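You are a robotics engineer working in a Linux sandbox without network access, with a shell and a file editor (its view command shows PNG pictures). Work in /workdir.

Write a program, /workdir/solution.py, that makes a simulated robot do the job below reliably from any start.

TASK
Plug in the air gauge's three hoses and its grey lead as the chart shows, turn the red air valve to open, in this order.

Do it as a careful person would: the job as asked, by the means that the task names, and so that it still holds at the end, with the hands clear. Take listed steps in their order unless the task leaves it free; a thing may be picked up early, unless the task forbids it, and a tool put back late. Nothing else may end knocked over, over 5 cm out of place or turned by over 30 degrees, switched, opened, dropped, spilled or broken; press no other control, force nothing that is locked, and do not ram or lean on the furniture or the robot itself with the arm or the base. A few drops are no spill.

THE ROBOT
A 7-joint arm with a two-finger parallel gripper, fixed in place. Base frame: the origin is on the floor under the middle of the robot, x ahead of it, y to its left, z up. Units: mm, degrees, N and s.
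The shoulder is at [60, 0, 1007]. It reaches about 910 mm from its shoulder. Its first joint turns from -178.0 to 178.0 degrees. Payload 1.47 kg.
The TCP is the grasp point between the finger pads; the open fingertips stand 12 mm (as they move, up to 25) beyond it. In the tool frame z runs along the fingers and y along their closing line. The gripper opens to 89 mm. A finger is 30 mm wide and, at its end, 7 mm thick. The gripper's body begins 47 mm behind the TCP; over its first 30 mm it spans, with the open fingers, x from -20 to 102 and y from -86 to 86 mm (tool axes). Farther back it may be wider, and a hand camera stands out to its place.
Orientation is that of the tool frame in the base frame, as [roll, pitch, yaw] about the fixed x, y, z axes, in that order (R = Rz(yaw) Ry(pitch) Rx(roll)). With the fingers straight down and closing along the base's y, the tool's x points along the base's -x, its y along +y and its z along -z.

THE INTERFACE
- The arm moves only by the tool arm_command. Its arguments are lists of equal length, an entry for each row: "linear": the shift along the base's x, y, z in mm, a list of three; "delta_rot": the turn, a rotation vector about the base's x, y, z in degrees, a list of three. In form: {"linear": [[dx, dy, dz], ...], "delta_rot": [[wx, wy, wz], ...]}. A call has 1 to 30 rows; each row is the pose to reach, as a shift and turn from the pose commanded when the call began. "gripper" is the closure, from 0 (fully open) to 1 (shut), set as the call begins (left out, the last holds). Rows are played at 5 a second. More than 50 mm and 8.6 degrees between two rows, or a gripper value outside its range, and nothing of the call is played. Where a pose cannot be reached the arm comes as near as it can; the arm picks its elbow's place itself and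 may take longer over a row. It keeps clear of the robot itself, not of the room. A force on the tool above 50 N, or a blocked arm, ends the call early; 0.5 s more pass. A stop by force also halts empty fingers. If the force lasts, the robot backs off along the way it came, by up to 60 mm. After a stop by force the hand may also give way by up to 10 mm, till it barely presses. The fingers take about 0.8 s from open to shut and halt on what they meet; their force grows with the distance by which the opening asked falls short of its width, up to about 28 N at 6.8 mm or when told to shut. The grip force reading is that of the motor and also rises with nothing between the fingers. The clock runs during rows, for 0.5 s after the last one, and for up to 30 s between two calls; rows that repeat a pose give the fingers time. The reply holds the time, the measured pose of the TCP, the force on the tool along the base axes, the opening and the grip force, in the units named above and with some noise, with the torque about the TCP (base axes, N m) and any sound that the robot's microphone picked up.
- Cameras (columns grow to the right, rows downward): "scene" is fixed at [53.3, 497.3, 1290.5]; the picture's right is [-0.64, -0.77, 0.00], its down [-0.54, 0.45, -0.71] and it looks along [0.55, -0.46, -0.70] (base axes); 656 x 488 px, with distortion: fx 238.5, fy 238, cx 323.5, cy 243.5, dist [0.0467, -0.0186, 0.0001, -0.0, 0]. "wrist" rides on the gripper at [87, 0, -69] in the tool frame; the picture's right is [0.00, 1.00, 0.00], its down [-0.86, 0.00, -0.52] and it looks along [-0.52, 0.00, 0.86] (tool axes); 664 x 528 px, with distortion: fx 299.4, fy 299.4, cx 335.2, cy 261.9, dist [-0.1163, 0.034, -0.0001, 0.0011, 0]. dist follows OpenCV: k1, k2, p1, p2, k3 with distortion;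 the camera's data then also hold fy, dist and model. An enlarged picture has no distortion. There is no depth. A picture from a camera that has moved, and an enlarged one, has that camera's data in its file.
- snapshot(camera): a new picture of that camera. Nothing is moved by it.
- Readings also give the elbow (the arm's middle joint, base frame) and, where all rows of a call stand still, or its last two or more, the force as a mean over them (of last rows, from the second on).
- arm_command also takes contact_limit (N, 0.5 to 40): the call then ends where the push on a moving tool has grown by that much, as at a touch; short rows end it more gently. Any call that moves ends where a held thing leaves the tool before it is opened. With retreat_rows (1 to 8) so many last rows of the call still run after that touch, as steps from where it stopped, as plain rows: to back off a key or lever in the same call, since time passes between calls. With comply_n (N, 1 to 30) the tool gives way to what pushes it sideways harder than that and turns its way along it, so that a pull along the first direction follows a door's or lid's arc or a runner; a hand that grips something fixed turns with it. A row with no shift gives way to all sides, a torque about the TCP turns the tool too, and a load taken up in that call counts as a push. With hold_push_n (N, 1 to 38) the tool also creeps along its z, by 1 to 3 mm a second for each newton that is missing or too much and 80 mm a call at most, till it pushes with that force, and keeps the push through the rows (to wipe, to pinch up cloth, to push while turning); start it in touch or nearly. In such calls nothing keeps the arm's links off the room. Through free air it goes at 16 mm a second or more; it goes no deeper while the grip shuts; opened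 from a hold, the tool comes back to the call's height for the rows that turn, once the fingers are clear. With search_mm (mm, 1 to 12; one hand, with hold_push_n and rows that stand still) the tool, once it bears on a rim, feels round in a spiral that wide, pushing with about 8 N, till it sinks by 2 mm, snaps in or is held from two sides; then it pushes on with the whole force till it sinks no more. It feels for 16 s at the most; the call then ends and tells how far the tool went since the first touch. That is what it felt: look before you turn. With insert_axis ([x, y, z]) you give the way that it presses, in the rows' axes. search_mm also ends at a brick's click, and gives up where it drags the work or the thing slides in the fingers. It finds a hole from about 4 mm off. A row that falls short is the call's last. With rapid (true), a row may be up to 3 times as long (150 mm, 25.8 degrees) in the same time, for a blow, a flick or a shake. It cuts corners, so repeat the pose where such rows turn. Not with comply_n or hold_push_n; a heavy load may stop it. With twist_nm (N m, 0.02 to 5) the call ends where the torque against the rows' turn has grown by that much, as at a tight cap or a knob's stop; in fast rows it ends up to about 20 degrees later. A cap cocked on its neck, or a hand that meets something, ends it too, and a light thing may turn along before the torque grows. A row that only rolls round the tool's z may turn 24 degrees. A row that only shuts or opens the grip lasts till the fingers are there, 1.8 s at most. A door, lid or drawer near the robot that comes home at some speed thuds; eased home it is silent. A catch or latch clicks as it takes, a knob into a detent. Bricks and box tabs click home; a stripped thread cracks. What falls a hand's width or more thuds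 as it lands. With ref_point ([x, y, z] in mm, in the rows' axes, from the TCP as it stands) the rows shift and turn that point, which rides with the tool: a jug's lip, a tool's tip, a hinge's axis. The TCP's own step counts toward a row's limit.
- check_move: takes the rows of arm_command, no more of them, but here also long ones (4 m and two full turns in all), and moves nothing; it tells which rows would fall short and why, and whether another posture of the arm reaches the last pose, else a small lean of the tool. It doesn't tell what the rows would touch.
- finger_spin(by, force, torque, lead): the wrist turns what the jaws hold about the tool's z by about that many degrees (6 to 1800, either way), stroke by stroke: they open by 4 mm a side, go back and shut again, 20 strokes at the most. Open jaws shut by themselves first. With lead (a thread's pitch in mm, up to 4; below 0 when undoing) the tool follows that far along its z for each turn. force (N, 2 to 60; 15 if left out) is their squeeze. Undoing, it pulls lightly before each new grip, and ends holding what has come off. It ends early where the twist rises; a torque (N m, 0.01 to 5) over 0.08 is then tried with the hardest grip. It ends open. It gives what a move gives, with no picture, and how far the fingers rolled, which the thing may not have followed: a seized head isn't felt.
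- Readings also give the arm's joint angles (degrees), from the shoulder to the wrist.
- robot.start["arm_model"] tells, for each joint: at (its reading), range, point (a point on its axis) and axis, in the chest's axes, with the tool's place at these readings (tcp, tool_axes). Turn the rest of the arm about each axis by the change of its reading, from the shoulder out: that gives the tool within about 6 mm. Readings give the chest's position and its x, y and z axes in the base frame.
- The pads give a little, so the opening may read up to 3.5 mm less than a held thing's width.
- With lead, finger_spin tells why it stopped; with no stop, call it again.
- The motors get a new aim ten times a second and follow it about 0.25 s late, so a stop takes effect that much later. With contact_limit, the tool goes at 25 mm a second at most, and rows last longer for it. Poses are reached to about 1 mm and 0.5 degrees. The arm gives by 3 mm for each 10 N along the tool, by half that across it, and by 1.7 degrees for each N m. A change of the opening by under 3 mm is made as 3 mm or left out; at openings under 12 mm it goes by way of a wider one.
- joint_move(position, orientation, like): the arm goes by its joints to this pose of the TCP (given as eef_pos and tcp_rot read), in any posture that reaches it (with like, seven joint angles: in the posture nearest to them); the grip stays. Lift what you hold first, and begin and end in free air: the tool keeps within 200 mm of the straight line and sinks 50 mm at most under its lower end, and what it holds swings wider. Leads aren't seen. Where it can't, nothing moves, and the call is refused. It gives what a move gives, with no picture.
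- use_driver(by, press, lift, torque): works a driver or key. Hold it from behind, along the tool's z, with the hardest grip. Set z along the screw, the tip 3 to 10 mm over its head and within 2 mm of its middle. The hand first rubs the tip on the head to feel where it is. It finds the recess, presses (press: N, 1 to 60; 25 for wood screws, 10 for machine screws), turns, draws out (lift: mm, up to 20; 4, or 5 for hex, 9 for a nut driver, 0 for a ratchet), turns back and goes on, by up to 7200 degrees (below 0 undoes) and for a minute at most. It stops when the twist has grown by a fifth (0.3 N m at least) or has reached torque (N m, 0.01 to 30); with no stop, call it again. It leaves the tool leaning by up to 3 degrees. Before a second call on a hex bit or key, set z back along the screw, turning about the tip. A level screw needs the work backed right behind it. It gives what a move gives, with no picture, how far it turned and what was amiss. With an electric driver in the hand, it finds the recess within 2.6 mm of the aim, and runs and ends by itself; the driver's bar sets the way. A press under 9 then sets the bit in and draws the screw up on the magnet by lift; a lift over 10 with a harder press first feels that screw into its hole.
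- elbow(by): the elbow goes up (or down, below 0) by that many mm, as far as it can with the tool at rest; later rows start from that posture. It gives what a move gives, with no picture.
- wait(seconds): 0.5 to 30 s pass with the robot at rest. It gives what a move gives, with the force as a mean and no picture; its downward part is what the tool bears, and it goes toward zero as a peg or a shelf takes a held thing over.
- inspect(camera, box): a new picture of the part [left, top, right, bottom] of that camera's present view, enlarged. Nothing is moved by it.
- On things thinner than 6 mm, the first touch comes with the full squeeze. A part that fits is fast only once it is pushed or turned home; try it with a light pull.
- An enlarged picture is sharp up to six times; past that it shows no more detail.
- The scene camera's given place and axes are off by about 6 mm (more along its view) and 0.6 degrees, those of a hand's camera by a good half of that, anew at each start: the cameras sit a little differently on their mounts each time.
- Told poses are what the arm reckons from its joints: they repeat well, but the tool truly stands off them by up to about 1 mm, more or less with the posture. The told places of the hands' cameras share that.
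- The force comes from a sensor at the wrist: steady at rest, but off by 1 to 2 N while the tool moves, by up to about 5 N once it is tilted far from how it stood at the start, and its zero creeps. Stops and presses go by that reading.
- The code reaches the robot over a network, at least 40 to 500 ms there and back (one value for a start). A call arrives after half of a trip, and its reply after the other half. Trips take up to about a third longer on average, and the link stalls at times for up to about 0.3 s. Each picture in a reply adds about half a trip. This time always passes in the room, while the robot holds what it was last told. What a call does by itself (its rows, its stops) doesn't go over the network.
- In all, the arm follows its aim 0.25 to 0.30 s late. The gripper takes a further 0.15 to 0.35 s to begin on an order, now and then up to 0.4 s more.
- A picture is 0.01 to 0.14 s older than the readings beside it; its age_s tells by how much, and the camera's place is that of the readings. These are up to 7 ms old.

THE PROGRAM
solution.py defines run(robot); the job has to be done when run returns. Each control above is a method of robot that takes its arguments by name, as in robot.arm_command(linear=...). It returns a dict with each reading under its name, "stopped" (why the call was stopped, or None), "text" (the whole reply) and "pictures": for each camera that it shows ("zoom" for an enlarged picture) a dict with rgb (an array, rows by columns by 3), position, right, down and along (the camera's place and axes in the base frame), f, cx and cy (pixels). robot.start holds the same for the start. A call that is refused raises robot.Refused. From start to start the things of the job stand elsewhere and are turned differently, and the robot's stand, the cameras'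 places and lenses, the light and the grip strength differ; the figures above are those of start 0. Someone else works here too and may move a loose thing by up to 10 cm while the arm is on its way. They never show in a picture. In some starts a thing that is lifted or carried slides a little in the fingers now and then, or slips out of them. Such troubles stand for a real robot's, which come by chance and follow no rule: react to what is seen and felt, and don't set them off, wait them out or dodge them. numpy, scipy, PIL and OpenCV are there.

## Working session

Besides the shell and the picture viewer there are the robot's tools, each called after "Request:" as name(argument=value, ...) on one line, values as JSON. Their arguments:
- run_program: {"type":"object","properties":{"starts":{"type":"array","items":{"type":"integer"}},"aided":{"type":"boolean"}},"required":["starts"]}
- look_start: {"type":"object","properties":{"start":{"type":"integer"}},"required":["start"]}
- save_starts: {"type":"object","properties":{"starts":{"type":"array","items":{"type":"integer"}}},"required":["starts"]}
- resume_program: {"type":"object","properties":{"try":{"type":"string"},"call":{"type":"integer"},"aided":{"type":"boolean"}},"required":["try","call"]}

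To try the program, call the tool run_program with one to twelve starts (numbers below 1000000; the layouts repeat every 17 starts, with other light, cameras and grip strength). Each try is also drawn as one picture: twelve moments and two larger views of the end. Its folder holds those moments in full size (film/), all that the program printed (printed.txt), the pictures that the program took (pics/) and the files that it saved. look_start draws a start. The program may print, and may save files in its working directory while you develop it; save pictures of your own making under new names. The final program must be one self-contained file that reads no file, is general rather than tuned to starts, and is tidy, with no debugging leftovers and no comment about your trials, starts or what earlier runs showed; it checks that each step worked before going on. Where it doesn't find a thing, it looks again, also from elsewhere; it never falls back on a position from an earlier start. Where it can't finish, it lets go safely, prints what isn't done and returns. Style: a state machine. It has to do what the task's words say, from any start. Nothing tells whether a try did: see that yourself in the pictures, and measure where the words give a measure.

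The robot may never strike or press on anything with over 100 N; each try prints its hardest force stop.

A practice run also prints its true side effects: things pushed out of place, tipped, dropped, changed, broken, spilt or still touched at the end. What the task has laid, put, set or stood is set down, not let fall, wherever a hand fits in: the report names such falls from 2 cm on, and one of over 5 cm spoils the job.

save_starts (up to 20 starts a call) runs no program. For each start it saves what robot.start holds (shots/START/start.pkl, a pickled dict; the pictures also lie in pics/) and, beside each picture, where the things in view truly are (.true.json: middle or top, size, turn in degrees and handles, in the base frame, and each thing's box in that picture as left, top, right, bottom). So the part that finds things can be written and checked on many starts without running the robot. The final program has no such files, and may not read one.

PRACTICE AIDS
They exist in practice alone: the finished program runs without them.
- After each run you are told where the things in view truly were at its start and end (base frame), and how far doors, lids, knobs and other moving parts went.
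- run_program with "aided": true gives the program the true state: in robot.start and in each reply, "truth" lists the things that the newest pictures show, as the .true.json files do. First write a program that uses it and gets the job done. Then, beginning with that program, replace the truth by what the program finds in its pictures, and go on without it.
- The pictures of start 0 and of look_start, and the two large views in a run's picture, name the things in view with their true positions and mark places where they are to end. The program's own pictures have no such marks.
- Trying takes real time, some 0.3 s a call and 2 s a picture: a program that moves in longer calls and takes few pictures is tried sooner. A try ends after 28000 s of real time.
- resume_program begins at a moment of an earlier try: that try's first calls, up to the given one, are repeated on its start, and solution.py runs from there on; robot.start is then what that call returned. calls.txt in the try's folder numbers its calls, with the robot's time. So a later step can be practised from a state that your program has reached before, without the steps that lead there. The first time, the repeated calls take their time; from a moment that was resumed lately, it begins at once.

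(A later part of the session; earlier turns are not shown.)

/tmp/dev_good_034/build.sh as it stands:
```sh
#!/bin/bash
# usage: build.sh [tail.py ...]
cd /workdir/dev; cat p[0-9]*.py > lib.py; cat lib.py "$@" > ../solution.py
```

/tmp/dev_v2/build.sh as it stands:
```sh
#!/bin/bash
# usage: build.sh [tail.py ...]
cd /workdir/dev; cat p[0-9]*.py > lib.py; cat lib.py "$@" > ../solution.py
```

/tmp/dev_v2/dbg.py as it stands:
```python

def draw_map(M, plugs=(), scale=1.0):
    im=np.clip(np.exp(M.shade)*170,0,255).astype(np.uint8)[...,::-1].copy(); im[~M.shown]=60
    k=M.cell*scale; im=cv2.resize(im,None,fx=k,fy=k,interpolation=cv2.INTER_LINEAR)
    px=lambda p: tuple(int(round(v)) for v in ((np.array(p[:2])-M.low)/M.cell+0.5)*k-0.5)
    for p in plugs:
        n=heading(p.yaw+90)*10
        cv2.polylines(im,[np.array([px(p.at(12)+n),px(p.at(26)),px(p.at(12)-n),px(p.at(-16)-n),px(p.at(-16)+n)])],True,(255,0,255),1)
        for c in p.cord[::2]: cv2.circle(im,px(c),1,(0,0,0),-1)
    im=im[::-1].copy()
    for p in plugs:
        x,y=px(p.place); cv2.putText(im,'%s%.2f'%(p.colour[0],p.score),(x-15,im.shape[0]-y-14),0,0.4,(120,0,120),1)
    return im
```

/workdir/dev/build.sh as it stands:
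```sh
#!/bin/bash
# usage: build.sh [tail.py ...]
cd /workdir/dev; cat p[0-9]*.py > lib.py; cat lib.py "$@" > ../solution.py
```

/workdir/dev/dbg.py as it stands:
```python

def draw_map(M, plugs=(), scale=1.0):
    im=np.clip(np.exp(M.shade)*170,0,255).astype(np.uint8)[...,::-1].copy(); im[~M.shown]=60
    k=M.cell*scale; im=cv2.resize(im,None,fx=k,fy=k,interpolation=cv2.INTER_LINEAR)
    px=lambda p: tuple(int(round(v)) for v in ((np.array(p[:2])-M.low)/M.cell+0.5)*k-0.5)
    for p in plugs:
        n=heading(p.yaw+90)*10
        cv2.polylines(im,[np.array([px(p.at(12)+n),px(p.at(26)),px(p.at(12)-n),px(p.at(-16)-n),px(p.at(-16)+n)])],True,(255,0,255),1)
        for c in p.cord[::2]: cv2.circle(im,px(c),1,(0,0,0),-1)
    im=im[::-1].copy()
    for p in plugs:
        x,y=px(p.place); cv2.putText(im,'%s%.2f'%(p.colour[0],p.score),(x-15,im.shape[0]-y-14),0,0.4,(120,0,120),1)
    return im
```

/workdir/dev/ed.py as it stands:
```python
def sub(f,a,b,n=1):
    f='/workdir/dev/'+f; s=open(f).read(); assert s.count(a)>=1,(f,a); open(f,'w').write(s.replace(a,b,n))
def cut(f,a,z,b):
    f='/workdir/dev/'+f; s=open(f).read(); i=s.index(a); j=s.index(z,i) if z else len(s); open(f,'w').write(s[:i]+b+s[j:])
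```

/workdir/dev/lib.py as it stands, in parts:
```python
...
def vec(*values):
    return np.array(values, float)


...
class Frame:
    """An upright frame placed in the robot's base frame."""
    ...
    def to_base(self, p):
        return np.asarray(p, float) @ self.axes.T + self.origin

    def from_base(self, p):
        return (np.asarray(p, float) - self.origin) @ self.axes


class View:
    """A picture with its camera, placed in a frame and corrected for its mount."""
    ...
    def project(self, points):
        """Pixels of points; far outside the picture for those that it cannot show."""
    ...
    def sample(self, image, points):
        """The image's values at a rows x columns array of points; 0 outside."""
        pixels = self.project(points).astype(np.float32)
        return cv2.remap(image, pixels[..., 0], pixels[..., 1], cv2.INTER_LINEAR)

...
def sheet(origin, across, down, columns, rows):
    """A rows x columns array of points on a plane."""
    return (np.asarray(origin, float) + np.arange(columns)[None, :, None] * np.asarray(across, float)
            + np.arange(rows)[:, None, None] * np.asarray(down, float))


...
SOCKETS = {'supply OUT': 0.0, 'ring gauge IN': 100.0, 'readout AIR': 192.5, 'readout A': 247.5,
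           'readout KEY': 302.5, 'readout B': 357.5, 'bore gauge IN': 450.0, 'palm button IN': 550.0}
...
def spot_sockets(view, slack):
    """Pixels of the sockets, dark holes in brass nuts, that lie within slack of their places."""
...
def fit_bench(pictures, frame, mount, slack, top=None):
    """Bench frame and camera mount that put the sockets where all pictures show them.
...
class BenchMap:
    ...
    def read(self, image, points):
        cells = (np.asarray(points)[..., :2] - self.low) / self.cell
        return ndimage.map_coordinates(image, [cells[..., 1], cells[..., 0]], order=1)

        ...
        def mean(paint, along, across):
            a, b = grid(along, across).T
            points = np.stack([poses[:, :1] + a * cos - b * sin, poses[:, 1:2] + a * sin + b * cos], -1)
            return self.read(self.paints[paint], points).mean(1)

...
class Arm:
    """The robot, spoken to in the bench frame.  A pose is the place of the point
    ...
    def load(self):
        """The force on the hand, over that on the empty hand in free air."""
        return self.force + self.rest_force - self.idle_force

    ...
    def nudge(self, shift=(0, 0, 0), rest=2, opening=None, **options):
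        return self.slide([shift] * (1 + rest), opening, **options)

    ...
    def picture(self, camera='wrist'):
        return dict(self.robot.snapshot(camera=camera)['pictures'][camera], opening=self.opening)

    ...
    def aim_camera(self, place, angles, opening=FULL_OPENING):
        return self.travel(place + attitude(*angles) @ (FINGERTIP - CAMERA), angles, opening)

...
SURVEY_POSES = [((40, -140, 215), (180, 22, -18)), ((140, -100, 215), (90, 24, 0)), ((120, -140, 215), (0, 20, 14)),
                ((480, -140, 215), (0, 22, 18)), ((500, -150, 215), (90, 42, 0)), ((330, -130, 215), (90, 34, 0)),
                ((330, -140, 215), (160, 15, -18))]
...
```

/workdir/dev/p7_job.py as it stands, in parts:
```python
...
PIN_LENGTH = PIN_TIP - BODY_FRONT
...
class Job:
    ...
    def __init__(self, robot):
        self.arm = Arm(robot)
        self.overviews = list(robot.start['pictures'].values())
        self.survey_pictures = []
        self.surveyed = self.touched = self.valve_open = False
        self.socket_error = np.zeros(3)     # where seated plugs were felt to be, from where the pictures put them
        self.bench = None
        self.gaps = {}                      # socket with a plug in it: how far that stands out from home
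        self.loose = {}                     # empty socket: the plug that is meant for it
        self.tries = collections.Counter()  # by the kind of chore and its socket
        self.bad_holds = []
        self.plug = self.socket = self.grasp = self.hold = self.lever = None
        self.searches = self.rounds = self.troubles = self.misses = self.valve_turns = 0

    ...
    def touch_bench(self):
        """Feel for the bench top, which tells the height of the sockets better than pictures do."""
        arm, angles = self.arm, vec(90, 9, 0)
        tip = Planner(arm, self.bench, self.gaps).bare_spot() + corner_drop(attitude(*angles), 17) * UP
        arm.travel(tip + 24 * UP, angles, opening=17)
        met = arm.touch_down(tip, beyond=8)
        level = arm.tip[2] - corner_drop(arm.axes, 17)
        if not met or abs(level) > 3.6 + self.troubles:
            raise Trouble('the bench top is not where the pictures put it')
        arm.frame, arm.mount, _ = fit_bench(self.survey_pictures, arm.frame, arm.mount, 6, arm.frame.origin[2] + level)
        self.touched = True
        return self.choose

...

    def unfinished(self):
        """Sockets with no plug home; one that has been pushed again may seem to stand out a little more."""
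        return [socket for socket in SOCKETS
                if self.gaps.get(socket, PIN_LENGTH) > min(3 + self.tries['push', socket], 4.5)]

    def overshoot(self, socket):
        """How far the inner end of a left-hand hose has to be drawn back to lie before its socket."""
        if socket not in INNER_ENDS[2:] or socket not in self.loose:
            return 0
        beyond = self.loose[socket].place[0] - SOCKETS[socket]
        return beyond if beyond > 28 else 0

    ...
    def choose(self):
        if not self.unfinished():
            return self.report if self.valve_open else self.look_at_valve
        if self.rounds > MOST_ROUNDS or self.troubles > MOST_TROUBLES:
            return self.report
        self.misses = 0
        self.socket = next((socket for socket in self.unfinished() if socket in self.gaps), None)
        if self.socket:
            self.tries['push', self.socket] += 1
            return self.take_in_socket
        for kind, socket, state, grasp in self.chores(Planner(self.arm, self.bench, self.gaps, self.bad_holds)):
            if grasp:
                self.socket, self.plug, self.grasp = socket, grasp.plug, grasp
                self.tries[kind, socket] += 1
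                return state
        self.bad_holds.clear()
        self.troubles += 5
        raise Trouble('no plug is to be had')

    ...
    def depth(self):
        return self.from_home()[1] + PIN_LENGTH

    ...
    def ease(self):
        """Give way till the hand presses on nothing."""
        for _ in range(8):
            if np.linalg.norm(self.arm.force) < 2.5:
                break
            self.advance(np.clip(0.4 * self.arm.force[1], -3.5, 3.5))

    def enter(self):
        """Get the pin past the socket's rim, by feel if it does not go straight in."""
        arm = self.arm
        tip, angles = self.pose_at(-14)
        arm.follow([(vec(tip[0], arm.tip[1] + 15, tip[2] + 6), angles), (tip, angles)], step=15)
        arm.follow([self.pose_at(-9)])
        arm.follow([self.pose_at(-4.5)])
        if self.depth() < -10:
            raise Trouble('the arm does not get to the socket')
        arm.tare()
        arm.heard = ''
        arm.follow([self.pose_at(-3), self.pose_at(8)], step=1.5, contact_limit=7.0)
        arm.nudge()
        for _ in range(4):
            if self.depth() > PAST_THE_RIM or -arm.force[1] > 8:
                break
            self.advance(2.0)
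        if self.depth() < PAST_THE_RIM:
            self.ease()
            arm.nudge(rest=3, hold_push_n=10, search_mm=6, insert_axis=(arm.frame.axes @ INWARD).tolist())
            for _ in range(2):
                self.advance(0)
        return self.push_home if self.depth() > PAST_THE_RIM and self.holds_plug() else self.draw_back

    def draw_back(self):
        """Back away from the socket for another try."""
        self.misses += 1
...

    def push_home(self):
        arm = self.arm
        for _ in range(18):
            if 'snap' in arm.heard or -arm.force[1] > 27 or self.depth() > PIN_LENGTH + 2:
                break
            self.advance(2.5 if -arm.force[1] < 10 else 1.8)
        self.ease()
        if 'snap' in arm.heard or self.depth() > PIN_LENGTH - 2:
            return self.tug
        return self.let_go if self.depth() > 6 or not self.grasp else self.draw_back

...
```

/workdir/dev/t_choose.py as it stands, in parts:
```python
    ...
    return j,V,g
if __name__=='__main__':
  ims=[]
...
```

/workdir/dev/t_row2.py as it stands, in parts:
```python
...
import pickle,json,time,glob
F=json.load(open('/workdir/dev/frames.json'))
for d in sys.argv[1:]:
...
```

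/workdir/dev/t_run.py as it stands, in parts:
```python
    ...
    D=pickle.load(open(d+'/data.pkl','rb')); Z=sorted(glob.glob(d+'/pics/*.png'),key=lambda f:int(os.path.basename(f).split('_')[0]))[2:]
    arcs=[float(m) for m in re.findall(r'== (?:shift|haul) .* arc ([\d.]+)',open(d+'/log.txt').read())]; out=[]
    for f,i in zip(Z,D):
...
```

View /tmp/m.png

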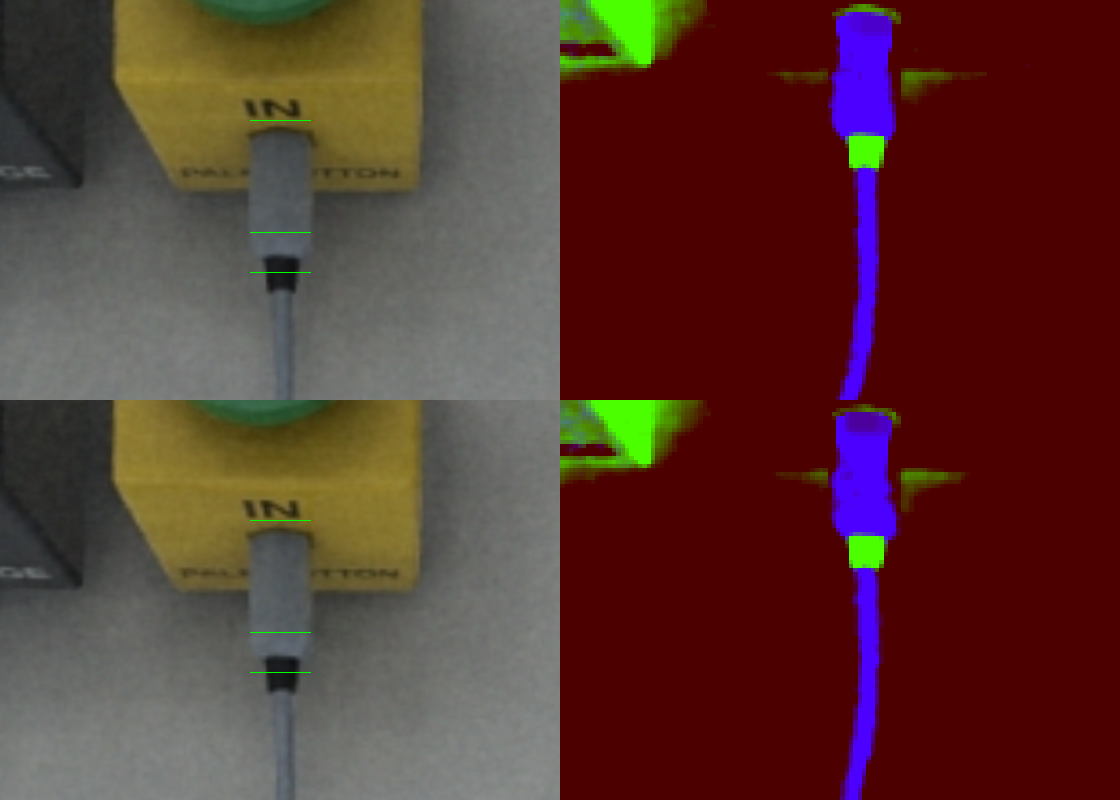

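```bash
cd /workdir && cat > dev/t_413b.py <<'E'
import sys; sys.path.insert(0,'dev')
from lib import *
from cam import load
np.set_printoptions(precision=2,suppress=True,linewidth=160)
d='runs/038_start413/pics/'
L=lambda n: load(d+'%03d_wrist'%n)
S=[L(n) for n in (10,13,15,18,21,23,26)]
print([p['age_s'] for p in S])
fr=Frame((417.19,452.55,740),-45.0)
f2=Frame((415.45,450.52,740.41),-44.53); m2=vec(1.2,-0.86,2.96,-0.13,0.21,-0.43)
seen=[(p,spot_sockets(View(p,f2,m2),6)) for p in S]
def res(frame,m,keep): return [View(p,frame,m).project(np.array([(SOCKETS[k],0,40) for k in s]))-np.array(list(s.values())) for i,(p,s) in enumerate(seen) if i in keep]
b=least_squares(lambda m:np.vstack(res(fr,m,range(7))).ravel(),np.zeros(6),loss='soft_l1',f_scale=0.3).x; print('true frame: mount',b)
for r in res(fr,b,range(7)): print(np.round(r,1).tolist())
for out in range(7):
    keep=[i for i in range(7) if i!=out]
    g=least_squares(lambda g:np.r_[np.vstack(res(Frame(g[:3],g[3]),g[4:],keep)).ravel(),g[4:7]/5,g[7:]/.6,(g[2]-740.2)/.4],np.r_[f2.origin,f2.yaw,m2],loss='soft_l1').x
    print(out,g,'rms %.2f'%np.sqrt((np.vstack(res(Frame(g[:3],g[3]),g[4:],keep))**2).mean()))
ims=[]
for p,s in seen:
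    v=View(p,f2,m2); im=v.sample(v.rgb,sheet((-40,0,80),(0.5,0,0),(0,0,-0.5),1260,150)).copy()
    for k in s: cv2.drawMarker(im,(int((SOCKETS[k]+40)*2),80),(0,255,0),0,8)
    ims.append(im[:,:,::-1])
cv2.imwrite('/tmp/m.png',np.vstack(ims))
E
python3 dev/t_413b.py
```

```text
[0.05, 0.029, 0.041, 0.049, 0.018, 0.023, 0.033]
true frame: mount [ 1.64 -1.42  3.33 -0.21  0.11 -0.51]
[[2.8, 0.1], [0.7, 0.0], [0.2, -0.1]]
[[-2.9, -5.1], [-0.9, -4.0], [1.0, -3.0], [2.0, -2.1]]
[[-0.7, -0.2], [-0.6, -0.3]]
[[-0.1, -0.5], [0.7, 1.1], [1.0, 1.5]]
[[0.4, -0.3], [0.2, 0.4], [-0.4, 1.8], [-1.4, 2.9]]
[[0.4, -0.3], [0.0, 0.5], [0.0, 1.1], [-0.3, 1.9], [-0.9, 3.1]]
[[0.3, -0.0], [-0.5, 0.0], [-1.6, -0.3]]
0 [415.3  450.34 740.4  -44.51   1.34  -0.54   3.23  -0.04   0.18  -0.45] rms 0.91
1 [416.15 450.85 740.24 -44.67   1.74  -1.31   3.6   -0.26   0.08  -0.39] rms 0.54
2 [415.04 450.14 740.42 -44.49   0.96  -0.36   3.14  -0.06   0.24  -0.45] rms 0.81
3 [415.47 450.64 740.33 -44.46   1.24  -1.11   2.86  -0.12   0.24  -0.45] rms 0.81
4 [415.44 450.68 740.43 -44.53   1.4   -0.56   2.78  -0.06   0.17  -0.49] rms 0.88
5 [415.42 450.66 740.39 -44.55   0.78  -0.37   2.68   0.02   0.31  -0.43] rms 0.78
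6 [415.43 450.52 740.39 -44.52   1.    -0.67   2.91  -0.09   0.26  -0.41] rms 0.90
```

View /tmp/m.png

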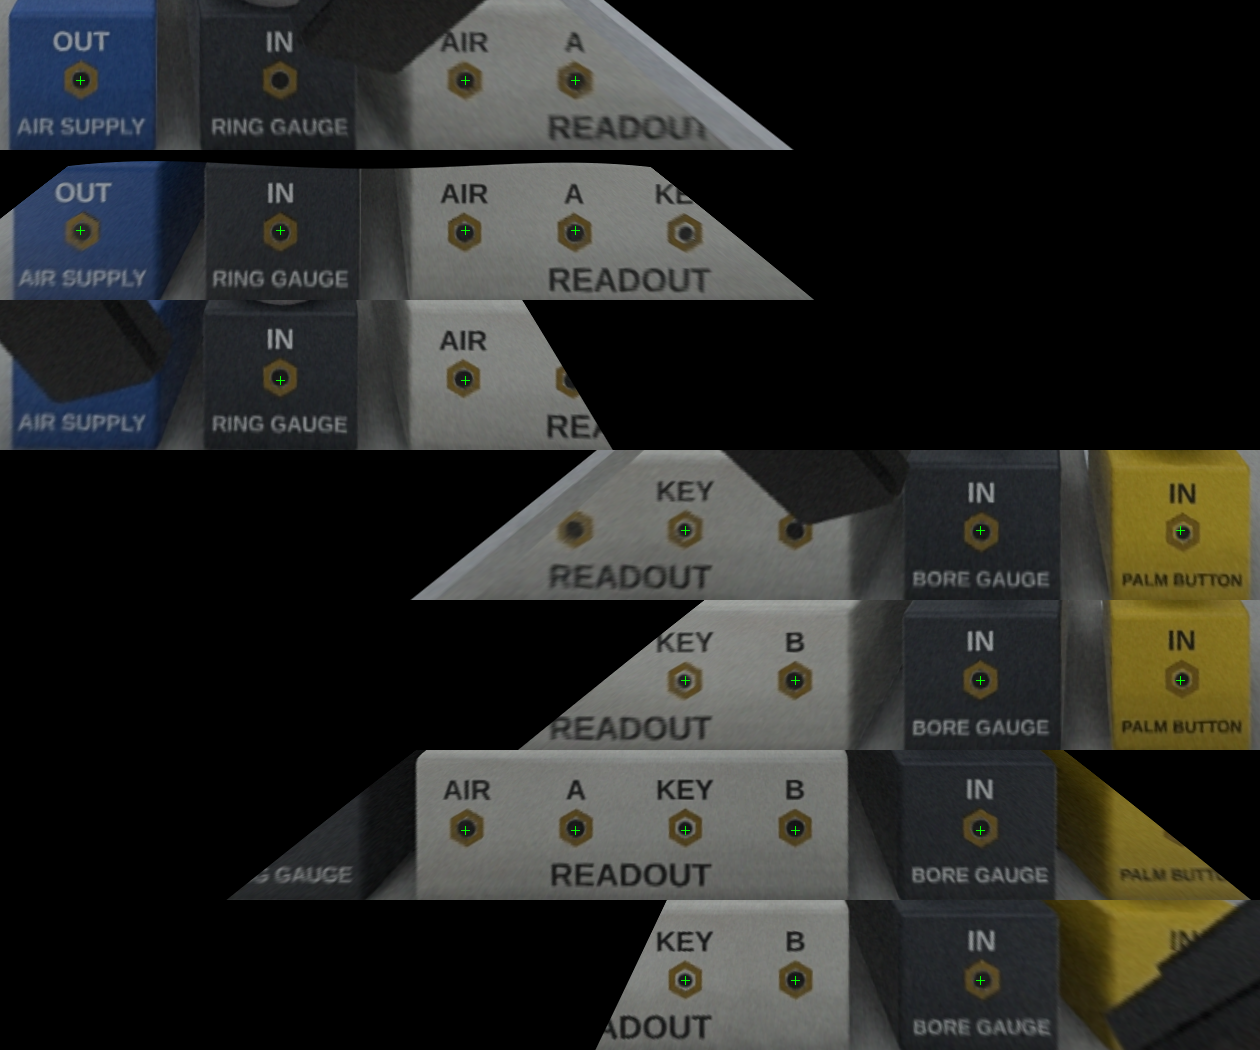

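Request:
save_starts(starts=[413])

```text
shots/413: start.pkl, pics/000_scene.true.json, pics/000_wrist.true.json
```

```bash
cd /workdir && python3 - <<'E'
import pickle
st=pickle.load(open('shots/413/start.pkl','rb'))
keep={k:st[k] for k in ('arm_model','chest position','chest axes')}
print(keep['chest position'])
open('dev/x_res.py','w').write(f'''
import pickle
_KEEP={keep!r}
def run(robot):
    np.set_printoptions(precision=1,suppress=True,linewidth=170)
    robot.start.update({{k:v for k,v in _KEEP.items() if k not in robot.start}})
    arm=Arm(robot); arm.frame=Frame((417.42,453.9,735.62),-45.18); out=[]
    for place,angles in SURVEY_POSES:
        arm.aim_camera(vec(*place),angles); r=arm.reading; a=arm.picture(); arm.nudge(rest=6); b=arm.picture(); out.append((a,b))
        print(np.round(r['joint angles']),np.round(np.array(arm.reading['joint angles'])-r['joint angles'],1),arm.force,np.array(b['position'])-a['position'],r['stopped'])
    pickle.dump(out,open('out.pkl','wb'))
''')
E
dev/build.sh x_res.py
```

```text
[-0.0, -0.1, 1007.0]
```

Request:
resume_program(try="038_start413", call=6)

```text
start 413: the program ran to its end; ended at 65 s after 28 calls; force stops 0; side effects: none; picture: runs/040_start413/film.png
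truly, at the start (base frame, mm): blue hose middle [355.0, 249.0, 743.0]; blue hose plug middle [168.0, 390.0, 747.0], turned 52.0 degrees; blue hose plug middle [547.0, 114.0, 747.0], turned 53.0 degrees; red hose middle [410.0, 340.0, 743.0]; red hose plug middle [234.0, 494.0, 747.0], turned 49.0 degrees; red hose plug middle [585.0, 185.0, 747.0], turned 49.0 degrees; yellow hose middle [557.0, 81.0, 743.0]; yellow hose plug middle [432.0, 279.0, 747.0], turned 32.0 degrees; yellow hose plug middle [682.0, -117.0, 747.0], turned 32.0 degrees; grey lead middle [644.0, 34.0, 743.0]; grey lead plug middle [495.0, 214.0, 747.0], turned 40.0 degrees; grey lead plug middle [794.0, -146.0, 747.0], turned 40.0 degrees; red air valve middle [485.0, 522.0, 825.0], turned to 0.0 degrees (shut 0.0, open 90.0)
truly, at the end (base frame, mm): blue hose middle [355.0, 249.0, 743.0]; blue hose plug middle [168.0, 390.0, 747.0], turned 52.0 degrees; blue hose plug middle [547.0, 114.0, 747.0], turned 53.0 degrees; red hose middle [410.0, 340.0, 743.0]; red hose plug middle [234.0, 494.0, 747.0], turned 49.0 degrees; red hose plug middle [585.0, 185.0, 747.0], turned 49.0 degrees; yellow hose middle [557.0, 81.0, 743.0]; yellow hose plug middle [432.0, 279.0, 747.0], turned 32.0 degrees; yellow hose plug middle [682.0, -117.0, 747.0], turned 32.0 degrees; grey lead middle [644.0, 34.0, 743.0]; grey lead plug middle [495.0, 214.0, 747.0], turned 40.0 degrees; grey lead plug middle [794.0, -146.0, 747.0], turned 40.0 degrees; red air valve middle [485.0, 522.0, 825.0], turned to 0.0 degrees (shut 0.0, open 90.0); connection chart middle [867.0, 447.0, 918.0], turned -52.0 degrees
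truly, parts that move: red air valve turns from 0 (shut) to 90 (open) degrees: 0 at the start, 0 to 0 on the way, 0 at the end
[  16.    3.   19.  138.   45.   34. -140.] [ 0.  -0.1  0.   0.   0.   0.   0. ] [ 0.  -0.   0.5] [ 0.  -0.1  0. ] None
[ 10.  -7.  30. 154.  36.  10. -39.] [0. 0. 0. 0. 0. 0. 0.] [ 0.2 -0.4  0.2] [ 0.1 -0.1  0.1] None
[-40. -36.  94. 139.  27.  32.  84.] [ 0.   0.  -0.1  0.   0.   0.   0. ] [ 0.2 -0.3 -0. ] [0. 0. 0.] None
[-124.  -26.  134.  124.   32.   12.   37.] [ 0.  -0.1  0.1  0.   0.   0.   0. ] [ 0.3 -0.5 -0. ] [0.  0.1 0.1] None
[-153.  -30.  138.  115.   86.   50. -117.] [0. 0. 0. 0. 0. 0. 0.] [ 0.3 -0.6  0.2] [0.  0.1 0. ] None
[-126.   -8.  137.  139.   78.   23. -103.] [0. 0. 0. 0. 0. 0. 0.] [ 0.1 -0.4  0.1] [0.  0.  0.1] None
[-141.  -21.  140.  116.   50.   48. -150.] [ 0.   0.  -0.1  0.  -0.1  0.   0. ] [ 0.1 -0.2  0.2] [0.  0.  0.1] None
```

```bash
cd /workdir && cat > dev/t_surv.py <<'E'
import sys,glob,re,json,pickle; sys.path.insert(0,'dev')
from lib import *
from cam import load
from multiprocessing import Pool
FR=json.load(open('dev/frames.json'))
def one(d):
    s=int(d.split('start')[1]); h,o=FR[str(s%17)]; yaw=h-90
    P=sorted(glob.glob(d+'/pics/*_wrist.png'),key=lambda f:int(f.split('/')[-1].split('_')[0]))
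    S=[load(p) for p in P[3:10]]
    fr,m=Frame((*o,740),yaw),np.zeros(6)
    for slack in (30,6): fr,m,n=fit_bench(S,fr,m,slack)
    z=fr.origin[2]-740
    fr,m,n=fit_bench(S,fr,m,6,740.2)
    seen=[(p,spot_sockets(View(p,fr,m),6)) for p in S]
    r=np.vstack([View(p,fr,m).project(np.array([(SOCKETS[k],0,40) for k in q]))-np.array(list(q.values())) for p,q in seen if q])
    e=Frame((*o,740),yaw).from_base(fr.to_base([(0,0,0),(550,0,0)]))
    J=''
    try:
        t=open(d+'/log.txt').read(); t=t[t.index('== survey'):]; t=t[:t.index('== look\n')]
        j=np.array([[float(v) for v in x.split()] for x in re.findall(r'J \[([^\]]+)\]',t)]); J='j1 %4.0f..%4.0f j3 %4.0f..%4.0f j6min %3.0f'%(j[:,0].min(),j[:,0].max(),j[:,2].min(),j[:,2].max(),j[:,5].min())
    except Exception: pass
    return '%s L%-2d n%2d rms %.2f z %4.1f x %4.1f y0 %4.1f y550 %4.1f %s'%(d[5:],s%17,len(r),np.sqrt((r**2).mean()),z,e[0,0],e[0,1],e[1,1],J)
if __name__=='__main__':
    with Pool(4) as p: print('\n'.join(p.map(one,sorted(sum([glob.glob('runs/%s_*'%a) for a in sys.argv[1:]],[])))))
E
python3 dev/t_surv.py 034 037 038
```

```text
034_start112 L10 n23 rms 0.22 z -0.3 x  1.7 y0 -0.5 y550 -1.1 j1  -50..  56 j3   15..  89 j6min  18
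034_start113 L11 n25 rms 0.23 z  0.1 x -1.8 y0 -0.6 y550 -0.1 j1 -175.. -26 j3    4.. 123 j6min  13
034_start114 L12 n15 rms 0.36 z -0.8 x -0.9 y0  0.7 y550 -1.2 j1  -46..  64 j3    1..  88 j6min  17
034_start115 L13 n24 rms 0.52 z -2.0 x -1.4 y0 -0.7 y550  0.2 j1  -31..  50 j3   24..  82 j6min  10
034_start116 L14 n24 rms 0.25 z -1.0 x  0.4 y0 -1.9 y550 -2.8 j1 -130..  65 j3    0.. 153 j6min  10
034_start120 L1  n22 rms 0.21 z  0.2 x -0.3 y0 -1.7 y550 -1.2 j1 -175.. -25 j3    3.. 127 j6min  10
034_start123 L4  n25 rms 0.26 z -0.5 x  0.8 y0 -2.1 y550 -2.2 j1  -47..  55 j3   17..  88 j6min  15
034_start124 L5  n24 rms 0.40 z -1.9 x  1.1 y0 -0.7 y550 -1.9 j1 -152..  15 j3   20.. 138 j6min  10
034_start125 L6  n24 rms 0.26 z -0.2 x  1.4 y0 -0.2 y550 -0.8 j1  -33..  52 j3   23..  83 j6min  11
034_start126 L7  n24 rms 0.24 z -0.7 x  0.8 y0  1.0 y550  0.1 j1 -153..  22 j3   10.. 133 j6min  10
034_start128 L9  n24 rms 0.41 z  0.3 x  1.7 y0 -0.6 y550 -0.3 j1  -31..  51 j3   24..  82 j6min  10
034_start141 L5  n24 rms 0.26 z -1.2 x -0.9 y0 -1.7 y550 -1.9 j1 -152..  16 j3   18.. 139 j6min  10
037_start306 L0  n26 rms 0.25 z -0.9 x  0.3 y0  1.3 y550  1.6 j1 -152..  23 j3   10.. 134 j6min   9
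037_start307 L1  n24 rms 0.25 z -1.7 x -1.4 y0 -1.5 y550 -1.8 j1 -175.. -27 j3    4.. 123 j6min  12
037_start308 L2  n25 rms 0.27 z -0.2 x  0.2 y0 -0.6 y550  1.1 j1 -175.. -28 j3    4.. 122 j6min  13
037_start309 L3  n24 rms 0.36 z -0.0 x -0.7 y0  0.1 y550 -0.8 j1 -153..  23 j3   11.. 138 j6min  10
037_start311 L5  n23 rms 0.24 z -0.2 x -1.2 y0 -2.2 y550 -1.8 j1 -155..  15 j3   20.. 140 j6min   8
037_start313 L7  n24 rms 0.35 z -1.9 x  2.2 y0  1.1 y550 -0.8 j1 -155..  23 j3    9.. 135 j6min   9
037_start314 L8  n25 rms 0.24 z -1.3 x  1.2 y0 -1.9 y550 -3.1 j1 -132..  52 j3   12.. 152 j6min  12
037_start315 L9  n24 rms 0.16 z -0.3 x -0.7 y0 -0.5 y550 -0.8 j1  -31..  52 j3   23..  82 j6min  12
037_start317 L11 n22 rms 0.35 z -0.8 x  0.9 y0  0.9 y550  1.0 j1 -175.. -28 j3    4.. 123 j6min  12
037_start320 L14 n24 rms 0.26 z -1.0 x -1.4 y0 -0.5 y550 -0.8 j1 -130..  64 j3    2.. 151 j6min  11
037_start321 L15 n25 rms 0.22 z  0.1 x -0.1 y0 -2.0 y550 -2.5 j1  -47..  64 j3    1..  88 j6min  17
037_start322 L16 n24 rms 0.30 z  0.8 x  1.6 y0 -0.7 y550 -0.2 j1 -175.. -28 j3    4.. 122 j6min  12
038_start408 L0  n25 rms 0.26 z -1.8 x -1.4 y0 -1.4 y550 -2.2 
038_start409 L1  n26 rms 0.44 z -1.5 x  0.3 y0 -1.2 y550  0.6 
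038_start410 L2  n23 rms 0.48 z -2.4 x -0.7 y0  1.3 y550  1.2 
038_start411 L3  n24 rms 0.33 z -0.9 x  0.2 y0  0.1 y550  0.4 
038_start412 L4  n26 rms 0.59 z  0.1 x -1.0 y0 -0.4 y550  0.8 
038_start413 L5  n24 rms 0.86 z  3.7 x  0.2 y0 -2.7 y550  1.8 
038_start414 L6  n25 rms 0.30 z  0.1 x -1.1 y0 -0.6 y550 -0.6 
038_start415 L7  n22 rms 0.21 z -0.4 x  0.2 y0  0.5 y550  0.0 
038_start418 L10 n24 rms 0.22 z -1.4 x -0.9 y0 -0.6 y550 -0.9 
038_start420 L12 n25 rms 0.22 z -0.1 x -0.5 y0  0.2 y550  0.4 
038_start421 L13 n24 rms 0.27 z -1.5 x  1.0 y0  0.2 y550 -0.7 
038_start422 L14 n26 rms 0.72 z  1.3 x -0.5 y0 -0.4 y550  2.0 
```

```bash
cd /workdir && python3 - <<'E'
import sys; sys.path.insert(0,'dev')
from ed import sub,cut
f='p7_job.py'
sub(f,"""        self.loose = {}                     # empty socket: the plug that is meant for it
""","""        self.allowed_gaps = {}              # socket whose plug was felt to be home: the most that it may seem to stand out
        self.snapped = set()                # sockets in which a plug was heard to snap in
        self.loose = {}                     # empty socket: the plug that is meant for it
""")
sub(f,"# socket whose plug was felt to be home: the most that it may seem to stand out","# socket whose plug was felt to be home: how far that may seem to stand out")
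cut(f,"    def unfinished(self):","    def overshoot(self",'''    def unfinished(self):
        """Sockets with no plug that was both felt to go home and is still seen to be."""
        return [socket for socket in SOCKETS
                if socket not in self.allowed_gaps or self.gaps.get(socket, math.inf) > self.allowed_gaps[socket]]

''')
sub(f,"""        if self.socket:
            self.tries['push', self.socket] += 1
            return self.take_in_socket
""","""        if self.socket:
            return self.take_in_socket
""")
sub(f,"if not met or abs(level) > 3.6 + self.troubles:","if not met or level > 3.6 + self.troubles:")
sub(f,"""    def push_home(self):
        arm = self.arm
""",'''    def push_home(self):
        """Push till the plug snaps in.  One that has done so before and goes no deeper now only seems to stand out."""
        arm, socket = self.arm, self.socket
''')
sub(f,"""        self.ease()
        if 'snap' in arm.heard or self.depth() > PIN_LENGTH - 2:
""","""        self.ease()
        if 'snap' in arm.heard:
            self.snapped.add(socket)
            self.allowed_gaps.setdefault(socket, 3.0)
        elif not self.grasp:
            self.allowed_gaps[socket] = max(self.gaps[socket] + 2, 3.0) if socket in self.snapped else 4.5
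        if 'snap' in arm.heard or self.depth() > PIN_LENGTH - 2:
""")
E
dev/build.sh; awk 'length>120' solution.py; grep -n "self.grasp = None\|self.grasp, self.hold = None\|not self.grasp" solution.py; grep -n ' 12[0-9][0-9]\.[0-9] s\| 11[5-9][0-9]\.[0-9] s' runs/038_start413/calls.txt | awk '{print $1,$2,$4}' | sed 's/^[0-9]*://' | paste - - - - - - | head -20
```

```text
1408:        elif not self.grasp:
1412:        return self.let_go if self.depth() > 6 or not self.grasp else self.draw_back
1434:        self.grasp, self.hold = None, Hold(vec(8, 0, -3.5), vec(90, 9, 0))
610 1151.2 arm_command	611 1152.8 arm_command	612 1154.3 arm_command	613 1155.8 arm_command	614 1157.4 arm_command	615 1158.9 arm_command
616 1160.5 arm_command	617 1162.0 arm_command	618 1164.1 arm_command	619 1165.5 arm_command	620 1167.4 arm_command	621 1169.8 arm_command
622 1170.2 snapshot	623 1173.1 arm_command	624 1173.5 snapshot	625 1176.8 arm_command	626 1177.2 snapshot	627 1182.3 arm_command
628 1183.9 arm_command	629 1186.8 arm_command	630 1188.2 arm_command	631 1189.5 arm_command	632 1190.8 arm_command	633 1192.4 arm_command
634 1194.9 arm_command	635 1196.5 arm_command	636 1198.0 arm_command	637 1199.5 arm_command	638 1201.1 arm_command	639 1202.6 arm_command
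640 1204.2 arm_command	641 1205.7 arm_command	642 1207.2 arm_command	643 1208.8 arm_command	644 1210.3 arm_command	645 1211.9 arm_command
646 1213.4 arm_command	647 1215.0 arm_command	648 1216.6 arm_command	649 1218.1 arm_command	650 1219.7 arm_command	651 1221.2 arm_command
652 1222.8 arm_command	653 1224.9 arm_command	654 1226.2 arm_command	655 1228.3 arm_command	656 1230.2 arm_command	657 1230.6 snapshot
658 1233.6 arm_command	659 1234.0 snapshot	660 1237.2 arm_command	661 1237.6 snapshot	662 1242.8 arm_command	663 1244.3 arm_command
664 1247.2 arm_command	665 1248.8 arm_command	666 1251.1 arm_command	667 1252.7 arm_command	668 1254.2 arm_command	669 1255.8 arm_command
670 1257.3 arm_command	671 1258.8 arm_command	672 1260.4 arm_command	673 1262.1 arm_command	674 1263.7 arm_command	675 1265.2 arm_command
676 1266.7 arm_command	677 1268.3 arm_command	678 1269.8 arm_command	679 1271.4 arm_command	680 1272.9 arm_command	681 1274.5 arm_command
682 1276.0 arm_command	683 1277.5 arm_command	684 1279.7 arm_command	685 1281.0 arm_command	686 1283.0 arm_command	687 1284.9 arm_command
688 1285.3 snapshot	689 1288.4 arm_command	690 1288.8 snapshot	691 1292.1 arm_command	692 1292.5 snapshot	693 1297.2 arm_command
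694 1298.7 arm_command					
```

```bash
cd /workdir && dev/build.sh dbg.py x_full.py; python3 -c "print([(s,s%17) for s in range(510,527)])"
```

```text
[(510, 0), (511, 1), (512, 2), (513, 3), (514, 4), (515, 5), (516, 6), (517, 7), (518, 8), (519, 9), (520, 10), (521, 11), (522, 12), (523, 13), (524, 14), (525, 15), (526, 16)]
```

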